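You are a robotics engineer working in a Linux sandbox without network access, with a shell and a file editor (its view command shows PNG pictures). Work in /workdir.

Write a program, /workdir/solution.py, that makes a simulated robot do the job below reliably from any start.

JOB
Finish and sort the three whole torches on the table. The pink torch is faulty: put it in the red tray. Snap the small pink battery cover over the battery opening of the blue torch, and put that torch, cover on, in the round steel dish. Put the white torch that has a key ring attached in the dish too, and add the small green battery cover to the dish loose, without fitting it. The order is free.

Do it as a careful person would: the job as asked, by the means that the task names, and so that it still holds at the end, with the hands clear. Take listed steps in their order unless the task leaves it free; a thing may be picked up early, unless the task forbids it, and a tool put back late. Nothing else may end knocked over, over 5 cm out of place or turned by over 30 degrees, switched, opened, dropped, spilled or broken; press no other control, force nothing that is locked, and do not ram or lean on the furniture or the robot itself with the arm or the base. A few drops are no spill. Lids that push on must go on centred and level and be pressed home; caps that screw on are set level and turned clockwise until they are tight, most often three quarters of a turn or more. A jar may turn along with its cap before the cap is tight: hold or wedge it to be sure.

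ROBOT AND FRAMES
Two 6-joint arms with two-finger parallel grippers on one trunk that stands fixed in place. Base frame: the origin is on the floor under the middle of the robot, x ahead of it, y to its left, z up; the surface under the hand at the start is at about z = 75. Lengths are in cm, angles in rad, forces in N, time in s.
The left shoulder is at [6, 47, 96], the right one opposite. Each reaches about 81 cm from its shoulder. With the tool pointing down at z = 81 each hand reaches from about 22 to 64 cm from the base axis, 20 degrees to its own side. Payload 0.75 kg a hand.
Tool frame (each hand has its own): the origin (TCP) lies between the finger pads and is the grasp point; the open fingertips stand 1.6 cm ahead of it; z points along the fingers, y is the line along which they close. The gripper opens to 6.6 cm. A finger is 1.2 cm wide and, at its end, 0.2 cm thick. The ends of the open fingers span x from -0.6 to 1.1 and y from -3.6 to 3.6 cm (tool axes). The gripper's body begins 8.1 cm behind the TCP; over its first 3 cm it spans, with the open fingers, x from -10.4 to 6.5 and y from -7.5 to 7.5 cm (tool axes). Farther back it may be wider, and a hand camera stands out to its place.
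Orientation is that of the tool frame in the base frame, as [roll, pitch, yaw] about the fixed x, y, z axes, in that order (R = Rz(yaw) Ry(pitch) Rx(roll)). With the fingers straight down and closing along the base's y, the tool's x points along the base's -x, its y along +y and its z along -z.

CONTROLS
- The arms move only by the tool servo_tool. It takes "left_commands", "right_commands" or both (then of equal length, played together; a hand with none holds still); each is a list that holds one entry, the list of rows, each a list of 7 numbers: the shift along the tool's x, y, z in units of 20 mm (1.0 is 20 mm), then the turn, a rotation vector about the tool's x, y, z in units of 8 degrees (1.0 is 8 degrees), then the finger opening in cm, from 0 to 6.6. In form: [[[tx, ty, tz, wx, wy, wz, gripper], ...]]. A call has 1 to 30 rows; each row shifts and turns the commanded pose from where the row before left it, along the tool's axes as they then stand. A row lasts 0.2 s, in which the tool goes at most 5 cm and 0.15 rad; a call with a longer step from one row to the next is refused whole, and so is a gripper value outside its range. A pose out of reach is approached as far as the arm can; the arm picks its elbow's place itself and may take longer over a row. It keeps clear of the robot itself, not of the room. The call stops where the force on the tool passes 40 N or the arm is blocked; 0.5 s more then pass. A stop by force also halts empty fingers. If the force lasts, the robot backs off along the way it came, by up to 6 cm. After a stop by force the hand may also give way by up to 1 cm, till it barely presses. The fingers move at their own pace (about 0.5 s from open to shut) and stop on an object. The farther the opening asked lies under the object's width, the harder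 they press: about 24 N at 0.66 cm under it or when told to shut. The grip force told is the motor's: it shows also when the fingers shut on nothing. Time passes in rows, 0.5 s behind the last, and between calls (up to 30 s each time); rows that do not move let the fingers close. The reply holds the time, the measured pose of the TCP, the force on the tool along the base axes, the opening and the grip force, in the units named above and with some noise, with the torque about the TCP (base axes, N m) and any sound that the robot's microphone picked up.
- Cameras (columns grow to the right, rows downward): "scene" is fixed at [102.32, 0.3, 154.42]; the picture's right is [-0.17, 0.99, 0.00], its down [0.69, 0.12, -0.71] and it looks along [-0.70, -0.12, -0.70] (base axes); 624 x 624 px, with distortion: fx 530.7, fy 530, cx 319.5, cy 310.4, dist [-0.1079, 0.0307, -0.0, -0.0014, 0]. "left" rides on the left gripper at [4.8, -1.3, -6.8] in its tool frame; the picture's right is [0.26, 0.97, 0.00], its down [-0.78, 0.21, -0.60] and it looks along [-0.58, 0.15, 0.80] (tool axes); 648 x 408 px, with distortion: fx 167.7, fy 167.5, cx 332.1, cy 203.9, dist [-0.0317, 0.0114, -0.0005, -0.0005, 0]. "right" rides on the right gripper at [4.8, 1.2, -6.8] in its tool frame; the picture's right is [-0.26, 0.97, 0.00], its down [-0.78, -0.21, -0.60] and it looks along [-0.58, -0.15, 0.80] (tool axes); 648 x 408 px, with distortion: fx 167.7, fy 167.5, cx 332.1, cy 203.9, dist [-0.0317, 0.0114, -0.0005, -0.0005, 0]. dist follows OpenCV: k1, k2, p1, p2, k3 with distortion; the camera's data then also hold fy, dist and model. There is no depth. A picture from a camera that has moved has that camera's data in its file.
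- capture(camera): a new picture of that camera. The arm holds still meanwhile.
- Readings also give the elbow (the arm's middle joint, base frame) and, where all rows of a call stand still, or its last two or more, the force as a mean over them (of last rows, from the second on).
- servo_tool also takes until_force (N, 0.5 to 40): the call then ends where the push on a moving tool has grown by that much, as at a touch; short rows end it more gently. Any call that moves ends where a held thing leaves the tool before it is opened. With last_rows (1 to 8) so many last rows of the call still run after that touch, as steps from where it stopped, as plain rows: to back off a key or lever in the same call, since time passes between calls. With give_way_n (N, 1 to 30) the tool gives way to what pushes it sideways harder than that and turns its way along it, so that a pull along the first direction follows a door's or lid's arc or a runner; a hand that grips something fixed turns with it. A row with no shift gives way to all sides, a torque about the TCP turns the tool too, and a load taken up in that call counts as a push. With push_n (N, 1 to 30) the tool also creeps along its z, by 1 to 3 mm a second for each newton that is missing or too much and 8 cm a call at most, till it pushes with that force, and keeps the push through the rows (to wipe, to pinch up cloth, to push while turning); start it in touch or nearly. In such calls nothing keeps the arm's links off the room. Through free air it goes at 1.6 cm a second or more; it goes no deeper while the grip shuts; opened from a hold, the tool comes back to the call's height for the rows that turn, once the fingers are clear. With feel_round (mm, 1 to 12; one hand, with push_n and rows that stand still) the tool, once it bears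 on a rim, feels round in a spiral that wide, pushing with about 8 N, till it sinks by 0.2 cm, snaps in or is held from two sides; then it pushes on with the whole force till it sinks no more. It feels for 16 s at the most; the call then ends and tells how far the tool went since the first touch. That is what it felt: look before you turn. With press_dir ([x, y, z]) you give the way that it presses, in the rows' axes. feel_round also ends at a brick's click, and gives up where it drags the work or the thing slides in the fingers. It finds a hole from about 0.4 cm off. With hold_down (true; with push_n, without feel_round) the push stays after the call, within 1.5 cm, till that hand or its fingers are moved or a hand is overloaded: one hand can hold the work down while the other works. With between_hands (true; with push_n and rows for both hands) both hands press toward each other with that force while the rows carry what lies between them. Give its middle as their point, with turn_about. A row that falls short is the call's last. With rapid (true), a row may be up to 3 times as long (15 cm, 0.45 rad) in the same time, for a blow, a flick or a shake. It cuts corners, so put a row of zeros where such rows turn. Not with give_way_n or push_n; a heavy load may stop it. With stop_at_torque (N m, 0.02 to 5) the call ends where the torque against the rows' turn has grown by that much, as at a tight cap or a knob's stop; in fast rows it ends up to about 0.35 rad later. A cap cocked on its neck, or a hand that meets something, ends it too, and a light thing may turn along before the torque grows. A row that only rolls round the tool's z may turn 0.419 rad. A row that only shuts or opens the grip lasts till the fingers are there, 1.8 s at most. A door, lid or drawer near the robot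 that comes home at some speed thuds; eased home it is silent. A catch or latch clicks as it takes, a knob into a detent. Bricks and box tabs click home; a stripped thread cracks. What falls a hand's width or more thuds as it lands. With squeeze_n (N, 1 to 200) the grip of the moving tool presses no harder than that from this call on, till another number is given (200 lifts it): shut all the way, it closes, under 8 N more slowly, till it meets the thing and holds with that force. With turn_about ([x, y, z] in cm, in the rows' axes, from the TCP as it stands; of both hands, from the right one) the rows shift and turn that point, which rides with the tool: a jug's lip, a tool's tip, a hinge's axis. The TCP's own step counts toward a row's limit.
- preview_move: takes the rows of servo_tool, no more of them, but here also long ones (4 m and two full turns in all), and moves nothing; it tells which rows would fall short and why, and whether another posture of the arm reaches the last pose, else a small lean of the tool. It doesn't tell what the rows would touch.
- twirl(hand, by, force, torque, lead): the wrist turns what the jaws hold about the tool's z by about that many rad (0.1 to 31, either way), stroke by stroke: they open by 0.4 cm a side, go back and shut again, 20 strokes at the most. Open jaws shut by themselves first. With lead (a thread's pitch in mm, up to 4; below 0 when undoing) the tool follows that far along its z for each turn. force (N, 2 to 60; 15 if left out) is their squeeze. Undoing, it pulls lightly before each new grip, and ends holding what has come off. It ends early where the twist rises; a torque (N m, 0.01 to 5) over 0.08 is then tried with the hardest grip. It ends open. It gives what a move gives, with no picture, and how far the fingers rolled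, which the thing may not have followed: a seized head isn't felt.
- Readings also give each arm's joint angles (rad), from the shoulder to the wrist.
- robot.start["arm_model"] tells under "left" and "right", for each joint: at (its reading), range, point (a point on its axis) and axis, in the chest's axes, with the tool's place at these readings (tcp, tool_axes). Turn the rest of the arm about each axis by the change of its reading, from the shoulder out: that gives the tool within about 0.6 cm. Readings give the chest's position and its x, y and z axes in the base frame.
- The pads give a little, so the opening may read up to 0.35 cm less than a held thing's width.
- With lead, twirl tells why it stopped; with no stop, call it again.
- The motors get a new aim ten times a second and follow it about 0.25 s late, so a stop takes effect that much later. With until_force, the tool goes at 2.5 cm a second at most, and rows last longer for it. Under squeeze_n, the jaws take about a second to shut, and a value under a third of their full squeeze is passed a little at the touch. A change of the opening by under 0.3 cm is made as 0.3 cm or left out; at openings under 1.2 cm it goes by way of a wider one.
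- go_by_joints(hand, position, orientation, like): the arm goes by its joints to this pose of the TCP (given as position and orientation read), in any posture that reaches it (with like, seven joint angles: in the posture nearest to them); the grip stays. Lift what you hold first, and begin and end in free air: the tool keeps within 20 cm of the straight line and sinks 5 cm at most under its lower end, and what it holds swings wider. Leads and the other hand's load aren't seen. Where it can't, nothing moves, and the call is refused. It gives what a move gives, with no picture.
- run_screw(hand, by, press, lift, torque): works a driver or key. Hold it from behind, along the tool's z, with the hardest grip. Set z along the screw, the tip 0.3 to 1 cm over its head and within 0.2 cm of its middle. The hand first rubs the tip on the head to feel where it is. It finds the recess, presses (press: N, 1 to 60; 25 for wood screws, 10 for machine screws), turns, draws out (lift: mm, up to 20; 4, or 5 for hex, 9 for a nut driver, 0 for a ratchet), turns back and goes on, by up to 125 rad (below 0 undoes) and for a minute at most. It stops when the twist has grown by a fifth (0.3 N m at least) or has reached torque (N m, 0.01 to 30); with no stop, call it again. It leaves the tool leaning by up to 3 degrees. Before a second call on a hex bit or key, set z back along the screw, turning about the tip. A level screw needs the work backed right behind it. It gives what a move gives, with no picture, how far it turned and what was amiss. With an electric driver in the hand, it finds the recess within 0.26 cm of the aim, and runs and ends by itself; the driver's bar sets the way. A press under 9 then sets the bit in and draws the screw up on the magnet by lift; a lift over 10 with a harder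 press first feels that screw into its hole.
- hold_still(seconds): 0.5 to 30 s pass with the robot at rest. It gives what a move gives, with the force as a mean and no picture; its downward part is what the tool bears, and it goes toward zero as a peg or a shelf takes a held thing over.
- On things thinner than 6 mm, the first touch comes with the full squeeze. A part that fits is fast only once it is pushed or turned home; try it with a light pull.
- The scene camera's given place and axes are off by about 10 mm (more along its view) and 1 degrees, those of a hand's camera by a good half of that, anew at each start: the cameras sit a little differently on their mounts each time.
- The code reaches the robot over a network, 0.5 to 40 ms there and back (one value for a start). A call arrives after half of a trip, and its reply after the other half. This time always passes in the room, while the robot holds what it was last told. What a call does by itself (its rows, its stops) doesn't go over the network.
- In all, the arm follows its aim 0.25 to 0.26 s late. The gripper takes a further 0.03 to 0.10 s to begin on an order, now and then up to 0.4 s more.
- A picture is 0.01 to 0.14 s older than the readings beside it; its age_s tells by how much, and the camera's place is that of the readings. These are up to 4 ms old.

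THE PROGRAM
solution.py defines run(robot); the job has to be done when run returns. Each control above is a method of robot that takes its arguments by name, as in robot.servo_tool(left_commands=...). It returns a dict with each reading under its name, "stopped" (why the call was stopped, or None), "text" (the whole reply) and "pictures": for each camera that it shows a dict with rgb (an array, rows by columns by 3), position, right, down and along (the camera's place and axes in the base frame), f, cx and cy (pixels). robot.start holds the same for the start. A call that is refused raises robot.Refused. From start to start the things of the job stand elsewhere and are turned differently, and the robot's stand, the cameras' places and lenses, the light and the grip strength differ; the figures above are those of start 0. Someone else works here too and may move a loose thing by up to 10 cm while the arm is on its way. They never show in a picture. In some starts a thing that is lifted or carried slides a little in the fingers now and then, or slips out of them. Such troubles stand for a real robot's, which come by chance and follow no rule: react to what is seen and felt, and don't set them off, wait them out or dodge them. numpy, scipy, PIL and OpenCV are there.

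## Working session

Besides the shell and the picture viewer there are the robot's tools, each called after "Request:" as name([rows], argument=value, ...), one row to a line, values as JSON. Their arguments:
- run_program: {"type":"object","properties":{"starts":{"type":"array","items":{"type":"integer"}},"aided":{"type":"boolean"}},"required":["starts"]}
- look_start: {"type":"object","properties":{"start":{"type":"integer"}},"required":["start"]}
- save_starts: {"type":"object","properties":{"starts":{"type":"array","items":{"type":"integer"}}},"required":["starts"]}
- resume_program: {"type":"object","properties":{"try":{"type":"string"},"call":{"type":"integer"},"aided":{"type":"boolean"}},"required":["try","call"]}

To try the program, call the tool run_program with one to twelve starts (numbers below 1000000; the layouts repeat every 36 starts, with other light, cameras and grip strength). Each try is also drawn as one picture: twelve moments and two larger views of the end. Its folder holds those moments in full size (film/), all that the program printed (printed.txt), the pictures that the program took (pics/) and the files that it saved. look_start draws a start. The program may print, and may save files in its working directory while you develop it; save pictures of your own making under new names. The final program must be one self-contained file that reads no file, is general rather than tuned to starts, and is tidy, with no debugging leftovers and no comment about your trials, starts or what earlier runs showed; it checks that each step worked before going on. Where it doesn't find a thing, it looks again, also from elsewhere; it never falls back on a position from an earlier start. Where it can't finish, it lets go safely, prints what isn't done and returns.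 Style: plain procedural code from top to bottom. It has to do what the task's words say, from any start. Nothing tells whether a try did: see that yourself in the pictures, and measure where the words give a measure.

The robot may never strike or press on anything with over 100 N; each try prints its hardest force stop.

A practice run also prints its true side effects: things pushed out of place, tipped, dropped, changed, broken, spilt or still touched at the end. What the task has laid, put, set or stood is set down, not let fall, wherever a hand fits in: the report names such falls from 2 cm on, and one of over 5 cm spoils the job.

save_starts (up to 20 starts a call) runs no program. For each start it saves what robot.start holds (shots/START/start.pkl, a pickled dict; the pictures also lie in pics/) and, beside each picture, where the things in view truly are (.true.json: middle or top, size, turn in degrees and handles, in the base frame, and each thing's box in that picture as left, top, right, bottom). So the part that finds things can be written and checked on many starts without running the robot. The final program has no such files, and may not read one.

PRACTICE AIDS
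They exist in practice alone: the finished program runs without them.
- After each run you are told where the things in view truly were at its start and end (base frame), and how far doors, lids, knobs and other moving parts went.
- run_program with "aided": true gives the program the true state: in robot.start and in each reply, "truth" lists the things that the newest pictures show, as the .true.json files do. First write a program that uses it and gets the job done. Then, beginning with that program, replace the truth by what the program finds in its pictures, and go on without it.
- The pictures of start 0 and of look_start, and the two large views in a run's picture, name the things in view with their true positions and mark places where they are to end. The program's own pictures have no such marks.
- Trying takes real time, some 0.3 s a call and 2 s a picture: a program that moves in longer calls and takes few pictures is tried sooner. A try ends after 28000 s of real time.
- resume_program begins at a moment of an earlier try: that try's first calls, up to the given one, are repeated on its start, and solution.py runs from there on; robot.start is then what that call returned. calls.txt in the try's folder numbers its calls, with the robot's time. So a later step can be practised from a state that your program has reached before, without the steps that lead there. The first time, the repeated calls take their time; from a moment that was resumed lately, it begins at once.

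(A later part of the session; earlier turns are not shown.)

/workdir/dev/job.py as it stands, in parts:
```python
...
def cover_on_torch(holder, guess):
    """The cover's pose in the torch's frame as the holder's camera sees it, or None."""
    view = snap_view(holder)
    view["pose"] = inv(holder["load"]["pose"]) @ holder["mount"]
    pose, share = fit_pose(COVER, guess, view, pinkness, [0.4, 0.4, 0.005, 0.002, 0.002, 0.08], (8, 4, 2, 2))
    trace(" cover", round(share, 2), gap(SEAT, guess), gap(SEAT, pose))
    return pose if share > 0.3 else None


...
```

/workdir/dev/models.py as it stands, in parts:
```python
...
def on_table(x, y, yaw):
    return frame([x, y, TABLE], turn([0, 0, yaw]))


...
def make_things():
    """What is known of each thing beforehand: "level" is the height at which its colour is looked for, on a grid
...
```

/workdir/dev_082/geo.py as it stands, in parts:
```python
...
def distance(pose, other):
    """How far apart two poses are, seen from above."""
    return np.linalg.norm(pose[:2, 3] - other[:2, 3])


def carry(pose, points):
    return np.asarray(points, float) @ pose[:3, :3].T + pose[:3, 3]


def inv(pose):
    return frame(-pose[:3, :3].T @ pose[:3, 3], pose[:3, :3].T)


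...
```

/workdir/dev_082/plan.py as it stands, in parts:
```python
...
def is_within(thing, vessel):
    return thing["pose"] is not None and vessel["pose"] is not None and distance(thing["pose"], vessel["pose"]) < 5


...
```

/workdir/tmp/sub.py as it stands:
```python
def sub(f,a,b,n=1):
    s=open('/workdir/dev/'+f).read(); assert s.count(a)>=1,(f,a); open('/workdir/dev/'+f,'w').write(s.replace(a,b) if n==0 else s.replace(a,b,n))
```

```bash
cd /workdir; cat dev/shape.py dev/geo.py; W=150 tmp/t.sh 083_start1044 130 270
```

```text
# ---------------------------------------------------------------- shapes and their outlines in a picture

def make_shape(sections, squareness, window=()):
    """A body given by its cross-sections (x, half width, bottom, top), and the corners of a dark window in it."""
    sections = np.array(sections, float)
    arc = np.r_[0, np.cumsum(np.linalg.norm(np.diff(sections, axis=0), axis=1))]
    x, half, bottom, top = PchipInterpolator(arc, sections)(np.linspace(0, arc[-1], 48)).T[:, :, None]
    around = np.arange(-1, 34) * np.pi / 16
    cos, sin = (np.sign(c) * np.abs(c) ** (2 / squareness) for c in (np.cos(around), np.sin(around)))
    points = np.stack([x + 0 * cos, half * cos, (top + bottom) / 2 + (top - bottom) / 2 * sin], -1)
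    normals = np.cross(np.gradient(points, axis=1), np.gradient(points, axis=0))
    points, normals = points[:, 1:-1], normals[:, 1:-1]
    normals /= np.linalg.norm(normals, axis=-1, keepdims=True) + 1e-12
    ends = np.ones_like(normals[:1]) * [1, 0, 0]
    return {"points": np.vstack([points[:1], points, points[-1:]]), "normals": np.vstack([-ends, normals, ends]),
            "window": along_edges([*window, *window[:1]], 0.07), "skin": points[np.r_[0:47:3, 47], ::2].reshape(-1, 3),
            "parts": [(1.0, points[np.r_[first:min(first + 6, 47):2, min(first + 6, 47)], ::2].reshape(-1, 3))
                      for first in range(0, 47, 6)]}


def make_vessel(rim, floor, wall_shade):
    """An open vessel given by the corners of its rim and of its floor, anticlockwise from above."""
    rings = np.linspace(floor, rim, 8)
    count = int(np.linalg.norm(rings[-1, 1] - rings[-1, 0]) / 0.4) + 1
    skin = np.linspace(rings, np.roll(rings, 1, axis=1), count, endpoint=False)
    return {"points": np.zeros((0, 0, 3)), "normals": np.zeros((0, 0, 3)), "window": along_edges([*rim, rim[0]], 0.4),
            "skin": skin.reshape(-1, 3), "mouth": np.vstack([skin[:, -1].reshape(-1, 3) * [part, part, 1]
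                                                             for part in np.arange(0.1, 1, 0.15)]),
            "parts": [(wall_shade, rings[-1]), (1.0, rings[0])]}


def along_edges(corners, spacing):
    """Points along a chain of straight edges, clear of the corners, each with the edge's direction."""
    found = [np.zeros((0, 6))]
    for first, second in zip(np.array(corners), np.array(corners)[1:]):
        length = np.linalg.norm(second - first)
        parts = np.linspace(0.2, 0.8, int(0.6 * length / spacing) + 2)[:, None]
        found.append(np.c_[first + parts * (second - first), np.ones_like(parts) * (second - first) / length])
    return np.vstack(found)


def outline(shape, pose, view):
    """The edges of a shape, in its own frame, as the camera sees them: points and directions."""
    eye = carry(inv(pose), view["pose"][:3, 3])
    facing = ((shape["points"] - eye) * shape["normals"]).sum(-1)
    both, found = np.concatenate([shape["points"], shape["normals"]], -1), []
    for here, there in ((np.s_[:-1], np.s_[1:]), (np.s_[:, :-1], np.s_[:, 1:])):
        turning = facing[here] * facing[there] < 0
        part = (facing[here] / (facing[here] - facing[there] + 1e-12))[turning][:, None]
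        found.append(both[here][turning] * (1 - part) + both[there][turning] * part)
    found = np.vstack(found)
    along = np.cross(found[:, 3:], found[:, :3] - eye)
    along /= np.linalg.norm(along, axis=1, keepdims=True) + 1e-9
    toward = eye - shape["window"][:, :3]
    in_view = toward[:, 2] > 0.35 * np.linalg.norm(toward, axis=1)
    return np.vstack([np.c_[found[:, :3], along], shape["window"][in_view]])


def edge_pixels(view, pose, edges):
    """Pixels of edge points, and the directions in the picture that lead off the thing."""
    pixels = project(view, carry(pose, edges[:, :3]))
    along = project(view, carry(pose, edges[:, :3] + 0.02 * edges[:, 3:])) - pixels
    along /= np.linalg.norm(along, axis=1, keepdims=True) + 1e-9
    return pixels, np.c_[-along[:, 1], along[:, 0]]


def fit_pose(shape, pose, view, image_of, slack, reaches=(6, 3, 2, 2)):
    """Moves a shape, within its slack, onto the edges at which image_of(view) falls off.
    Returns the pose and the share of the outline that was found."""
    start, step, slack, image = pose, np.zeros(6), np.array(slack, float), -image_of(view)
    for reach in reaches:
        edges = outline(shape, pose, view)
        pixels, normals = edge_pixels(view, pose, edges)
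        offsets, strength = steepest_rise(image, pixels, normals, reach)
        clear = (strength > 7) & inside(view, pixels, 3)
        points, seen, normals = edges[clear, :3], (pixels + normals * offsets[:, None])[clear], normals[clear]

        def misses(step):
            return ((project(view, carry(nudged(start, step), points)) - seen) * normals).sum(1)

        step = least_squares(lambda step: np.r_[robust(misses(step)[:, None], 0.2 * reach) / 2, step / slack],
                             step, x_scale=[1, 1, 1, .3, .3, .3], method="lm").x
        pose = nudged(start, step)
    return pose, (np.abs(misses(step)) < 0.8).sum() / max(len(edges), 1)
"""Finishes and sorts three torches with two arms.

The pink torch goes into the red tray; the green cover, the white torch and the blue torch go into the steel
dish, the blue one after its pink cover has been snapped on.

The arms' readings are millimetres off, so every picture from a hand is located on the table's print, and the
hand's true place is taken from that. Things are found by colour and silhouette and measured by their outline.

All state is kept in plain dicts:
  world   the robot, its "arms", the "things", the "map" of located pictures and the "sounds" heard so far
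  arm     readings, the commanded "aim", what has been learnt about its errors, and its "load"
  thing   shape and colour, its "pose" (None while unknown) and the "vessel" it has been put in
  load    a grip, with the held "thing" and that thing's "pose" in the tool's frame
  view    a picture with its lens and "pose"
Poses are 4 x 4 matrices in the base frame unless told otherwise; lengths are in cm, angles in rad.
"""
from itertools import product

import cv2
import numpy as np
from scipy.interpolate import PchipInterpolator
from scipy.ndimage import gaussian_filter1d
from scipy.optimize import least_squares
from scipy.spatial import cKDTree
from scipy.spatial.transform import Rotation

TABLE = 75.0            # height of the table top (cm)


# ---------------------------------------------------------------- poses and cameras

def frame(position, rotation=None):
    """A 4 x 4 pose."""
    pose = np.eye(4)
    pose[:3, 3] = position
    if rotation is not None:
        pose[:3, :3] = rotation
    return pose


def turn(vector):
    return Rotation.from_rotvec(vector).as_matrix()


def nudged(pose, step):
    """The pose shifted by step[:3] and turned in place by step[3:], both in the outer axes."""
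    return frame(pose[:3, 3] + step[:3], turn(step[3:6]) @ pose[:3, :3])


def gap(start, end):
    """The step that takes one pose to the other (see nudged)."""
    spin = Rotation.from_matrix(end[:3, :3] @ start[:3, :3].T).as_rotvec()
    return np.r_[end[:3, 3] - start[:3, 3], spin]


def distance(pose, other):
    """How far apart two poses are, seen from above."""
    return np.linalg.norm(pose[:2, 3] - other[:2, 3])


def carry(pose, points):
    return np.asarray(points, float) @ pose[:3, :3].T + pose[:3, 3]


def inv(pose):
    return frame(-pose[:3, :3].T @ pose[:3, 3], pose[:3, :3].T)


def make_view(picture):
    """A picture with its lens and the pose that the robot gives for its camera."""
    axes = np.column_stack([picture["right"], picture["down"], picture["along"]])
    pose = frame(picture["position"], Rotation.from_matrix(axes).as_matrix())
    lens = np.array([[picture["f"], 0, picture["cx"]],
                     [0, picture.get("fy", picture["f"]), picture["cy"]], [0, 0, 1]], float)
    return {"rgb": np.ascontiguousarray(picture["rgb"]), "lens": lens, "given": pose, "pose": pose.copy(),
            "dist": np.array(picture.get("dist", np.zeros(5)), float)}


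def project(view, points, pose=None):
    """Pixels of points; those behind the camera land far outside the picture."""
    local = carry(inv(view["pose"] if pose is None else pose), points)
    depth = np.maximum(local[..., 2], 1e-3)
    x, y = np.clip(local[..., 0] / depth, -4, 4), np.clip(local[..., 1] / depth, -4, 4)
    k1, k2, p1, p2, k3 = view["dist"]
    r2 = x * x + y * y
    radial = 1 + r2 * (k1 + r2 * (k2 + r2 * k3))
    u = x * radial + 2 * p1 * x * y + p2 * (r2 + 2 * x * x)
    v = y * radial + p1 * (r2 + 2 * y * y) + 2 * p2 * x * y
    lens = view["lens"]
    return np.stack([lens[0, 0] * u + lens[0, 2], lens[1, 1] * v + lens[1, 2]], -1)


def rays(view, pixels):
    """Viewing directions of pixels in the camera's axes, at depth 1."""
    pixels = np.asarray(pixels, float).reshape(-1, 1, 2)
    flat = cv2.undistortPointsIter(pixels, view["lens"], view["dist"], None, None,
                                   (cv2.TERM_CRITERIA_COUNT, 30, 0))[:, 0]
    return np.c_[flat, np.ones(len(flat))]


def on_level(pose, directions, z):
    """Where the rays of a camera meet the level z."""
    outward = directions @ pose[:3, :3].T
    reach = (z - pose[2, 3]) / np.minimum(outward[:, 2], -1e-3)
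    return pose[:3, 3] + outward * reach[:, None]


def sample(image, pixels):
    pixels = pixels.astype(np.float32)
    return cv2.remap(image, pixels[..., 0], pixels[..., 1], cv2.INTER_LINEAR, borderMode=cv2.BORDER_REPLICATE)


def inside(view, pixels, margin=2):
    height, width = view["rgb"].shape[:2]
    return ((pixels[..., 0] > margin) & (pixels[..., 0] < width - 1 - margin)
            & (pixels[..., 1] > margin) & (pixels[..., 1] < height - 1 - margin))


def level_grid(corner, shape, cell, z):
    """Points of a grid on the level z: rows go along x, columns along y."""
    x, y = np.meshgrid(corner[0] + cell * np.arange(shape[0]), corner[1] + cell * np.arange(shape[1]), indexing="ij")
    return np.stack([x, y, np.full_like(x, z)], -1)
131   sight green cover 0.91 <[ 21.82 -24.47  75.  ] [ -0.   0. 133.]>
132 reach green cover 8.5 8.5
132 draw right 2.3 6.2 <[ 22.02 -24.47  76.98] [180.   0. 180.]> [1. 0. 0.]
142  drawn [ 6.15  0.26 -0.02  0.3  -0.2   1.3 ] [-0.7  2.3 11. ]
149   sight green cover 0.7 <[64.36 20.85 75.  ] [ -0.  -0. -86.]> 0.59 [70.82 20.02] 0.55 [66.78 25.37]
155   sight green cover 0.62 <[70.75 19.06 75.  ] [ 0. -0. 42.]>
164   sight green cover 0.91 <[ 27.87 -24.33  75.  ] [  0.  -0. 135.]>
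165 reach green cover 0.3 0.3
167 confirm green cover 0.82 [133] <[ 27.85 -24.27  75.  ] [  0.   0. 134.]>
167 pick right green cover (180, 12, 0, -0.2) 1.27
170  near True [131] 0.57 <[ 27.88 -24.2   75.  ] [  0.   0. 136.]>
173  hollow 0.0
177  shut 1.19 1.27 [-0.07  0.   -0.06 -0.   -0.1  -0.  ]
177 put in green cover <[ 41.25 -14.08  77.45] [-179.   26. -135.]>
178 !! stopped in row 8 (right hand): the held thing left the tool
178 lost green cover 0.0
186   sight pink torch 0.81 <[28.89 27.74 76.2 ] [ 98.  -0. 162.]>
186   sight green cover 0.67 <[64.36 20.83 75.  ] [  0.  -0. -85.]>
191   sight green cover 0.67 <[64.37 20.83 75.  ] [  0.  -0. -85.]> 0.57 [70.81 20.02]
206   sight green cover 0.9 <[ 24.6  -25.89  75.  ] [ 0.  0. 84.]>
207 SORTED green cover False False
207 reach green cover 7.4 7.4
207 draw right 1.8 3.4 <[ 24.8  -25.89  76.98] [180.   0. 180.]> [1. 0. 0.]
216  drawn [ 3.48  0.25  0.01  0.6  -0.2   0.5 ] [-3.6  1.3 13.1]
223   sight green cover 0.7 <[64.36 20.85 75.  ] [ -0.  -0. -86.]> 0.63 [64.36 22.96] 0.58 [70.81 20.01]
229   sight green cover 0.59 <[66.94 25.48 75.  ] [   0.   -0. -168.]>
238   sight green cover 0.91 <[ 27.98 -25.59  75.  ] [-0. -0. 83.]>
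239 reach green cover 0.1 0.1
241 confirm green cover 0.92 [198] <[ 27.96 -25.51  75.  ] [-0. -0. 84.]>
241 pick right green cover (180, 0, 0, -0.2) 1.27
247  hollow 0.257
247  other side <[ 27.95 -25.6   75.53] [180.   0.  83.]>
251  shut 1.19 1.27 [ 0.07  0.   -0.04 -0.    0.1   0.  ]
251 put in green cover <[ 41.73 -13.62  77.08] [-180.    9. -135.]>
270   sight dish 0.9 <[ 41.93 -13.43  75.  ] [ 1. -1. -0.]>
270   sight green cover 0.68 <[64.36 20.83 75.  ] [  0.  -0. -86.]> 0.6 [70.81 20.01] 0.55 [66.76 25.37]
270 SORTED green cover True True
270 reach white torch 2.0 2.0
```

```bash
cd /workdir; cat > tmp/ed.py <<'E'
from sub import sub
sub('shape.py','''            "parts": [(wall_shade, rings[-1]), (1.0, rings[0])]}''','''            "parts": [(wall_shade, rings[-1]), (1.0, rings[0])], "floor": np.float32(floor)[:, :2].copy()}''')
sub('plan.py','''    return thing["pose"] is not None and vessel["pose"] is not None and distance(thing["pose"], vessel["pose"]) < 5''',
'''    """Whether a thing is known to be over a vessel's floor, give or take less than half its width."""
    if thing["pose"] is None or vessel["pose"] is None:
        return False
    spot = carry(inv(vessel["pose"]), thing["pose"][:3, 3])[:2]
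    return cv2.pointPolygonTest(vessel["shape"]["floor"], spot.tolist(), True) > -0.15 * thing["length"]''')
E
cd tmp && python ed.py; cd ..; python - <<'E'
import sys; sys.path.insert(0,'tmp')
from o import *
T=make_things(); T['tray']['pose']=on_table(25.96,23.17,np.radians(152)); T['dish']['pose']=on_table(0,0,0.3)
T['pink torch']['pose']=on_table(28.88,27.75,0); print(is_within(T['pink torch'],T['tray']))
for r in (4.9,5.2,5.4,5.6):
    T['pink torch']['pose']=T['green cover']['pose']=on_table(r,0,0); print(r,is_within(T['pink torch'],T['dish']),is_within(T['green cover'],T['dish']))
E
W=150 tmp/t.sh 083_start2006 193 275;  W=150 tmp/t.sh 083_start2004 60 90; W=150 tmp/t.sh 083_start2004 205 235
```

```text
True
4.9 True True
5.2 True False
5.4 True False
5.6 False False
193 confirm pink cover 0.96 [149] <[40.05  4.75 75.  ] [ 0. -0. 90.]>
193 pick left pink cover (180, -24, 0, -0.2) 1.27
198  hollow 0.0
201  shut 1.14 1.27 [-0.09  0.   -0.04 -0.   -0.3  -0.  ]
203 STATE ahead
204 !! stopped in row 6 (left hand): the held thing left the tool
205  load [96] 0.02 [ 0.27 -0.01 -0.04  0.    0.6  -0.2 ]
205 lost pink cover 0.0
236  cover 0.3 [ 0.56 -0.12  0.15  0.   -0.    4.1 ] [ 0.84 -0.13  0.15  0.   -0.   -5.7 ]
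237  cover 0.23 [0.   0.   0.15 0.   0.   0.  ] [ 0.35 -0.09  0.15  0.    0.   -5.8 ]
241   sight pink cover 0.79 <[ 26.3  -21.81  75.  ] [-0. -0. 79.]> 0.58 [35.84 25.35]
241 set down blue torch <[32.   -2.   78.15] [60. 90.  0.]>
255   sight blue torch 0.8 <[31.82 -1.9  78.15] [-24.  89. -75.]>
255 SORTED blue torch False False
255 reach pink cover 0.7 0.7
257 confirm pink cover 0 [57, 277] None
259   sight pink cover 0.93 <[ 26.91 -16.55  75.  ] [  0.  -0. 107.]>
259 reach pink cover 0.3 0.3
261 confirm pink cover 0.94 [166] <[ 26.95 -16.49  75.  ] [  0.   0. 106.]>
261 pick right pink cover (180, 12, 0, -0.2) 1.27
267  hollow 0.0
268 reach pink cover 100.0 0.3
270 confirm pink cover 0.95 [166] <[ 26.96 -16.49  75.  ] [  0.  -0. 106.]>
270 pick right pink cover (180, 12, 0, -0.2) 1.27
275  hollow 0.0
60  near True [170] 0.57 <[25.3  -7.57 75.  ] [  0.   0. 148.]>
63  near True [108] 0.47 <[25.19 -7.57 75.  ] [  0.   0. 146.]>
63  hollow 0.0
67  held back 1.4 [1.3 3.  7.4]
68  shut 1.18 1.27 [ 0.22  0.   -0.11 -0.    0.4  -0.  ]
68 put in green cover <[ 40.28 -19.59  77.42] [-178.   21. -135.]>
69 !! stopped in row 13 (right hand): the held thing left the tool
69 lost green cover 0.0
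73   sight green cover 0.89 <[ 31.4 -13.2  75. ] [ -0.   0. 158.]>
73 SORTED green cover False False
73 reach green cover 0.3 0.3
75 confirm green cover 0.91 [161] <[ 31.6  -13.11  75.  ] [ -0.  -0. 160.]>
75 pick right green cover (180, 0, 0, -0.2) 1.27
81  hollow 0.376
81  other side <[ 31.64 -13.13  75.53] [180.   0. 160.]>
85  shut 1.16 1.27 [-0.01  0.   -0.09 -0.    0.1  -0.  ]
85 put in green cover <[ 40.55 -19.4   76.96] [-180.    0. -135.]>
215 !! stopped in row 1 (left hand): the held thing left the tool
215 lost pink cover 0.0
```

```bash
cd /workdir; cat runs/0[78]*/trace.txt | grep -E "^[0-9]+  cover " | awk '{print $3}' | sort -n | uniq -c | awk '{printf "%s:%s ",$2,$1}'; echo; grep -E "^[0-9]+  cover 0\.([0-4])" runs/0[78]*/trace.txt | cut -c1-170 | head -40
```

```text
0.23:1 0.3:1 0.46:1 0.48:1 0.49:1 0.5:3 0.51:1 0.52:1 0.53:4 0.55:3 0.56:4 0.57:3 0.58:1 0.59:3 0.6:8 0.61:3 0.62:5 0.63:12 0.64:11 0.65:14 0.66:5 0.67:11 0.68:12 0.69:14 0.7:13 0.71:18 0.72:10 0.73:12 0.74:26 0.75:15 0.76:10 0.77:8 0.78:8 0.79:4 0.8:5 0.81:9 0.82:4 0.83:2 0.84:6 0.85:3 0.86:4 0.87:6 0.88:9 0.89:4 0.9:4 0.91:2 0.92:2 0.93:1 0.94:2 0.97:2 0.98:5 0.99:4 1.0:38 
runs/075_start83/trace.txt:211  cover 0.46 [0.05 0.02 0.18 0.   0.   0.2 ] [0.08 0.06 0.18 0.   0.1  1.6 ]
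runs/079_start106/trace.txt:216  cover 0.48 [-0.14  0.02  1.2  -0.4   0.7  -0.1 ] [-0.26  0.21  1.2  -0.4   0.7   5.2 ]
runs/083_start2002/trace.txt:226  cover 0.49 [-0.01  0.06  1.1  -0.2   0.    0.1 ] [ 0.07  0.    1.1  -0.2   0.    0.5 ]
runs/083_start2006/trace.txt:236  cover 0.3 [ 0.56 -0.12  0.15  0.   -0.    4.1 ] [ 0.84 -0.13  0.15  0.   -0.   -5.7 ]
runs/083_start2006/trace.txt:237  cover 0.23 [0.   0.   0.15 0.   0.   0.  ] [ 0.35 -0.09  0.15  0.    0.   -5.8 ]
```

```bash
cd /workdir; cat > tmp/ed.py <<'E'
from sub import sub
sub('job.py','return pose if share > 0.3 else None','return pose if share > 0.37 else None')
E
cd tmp && python ed.py; cd ..; ./mk.sh; cp -r dev dev_083
```

```text
(no output)
```

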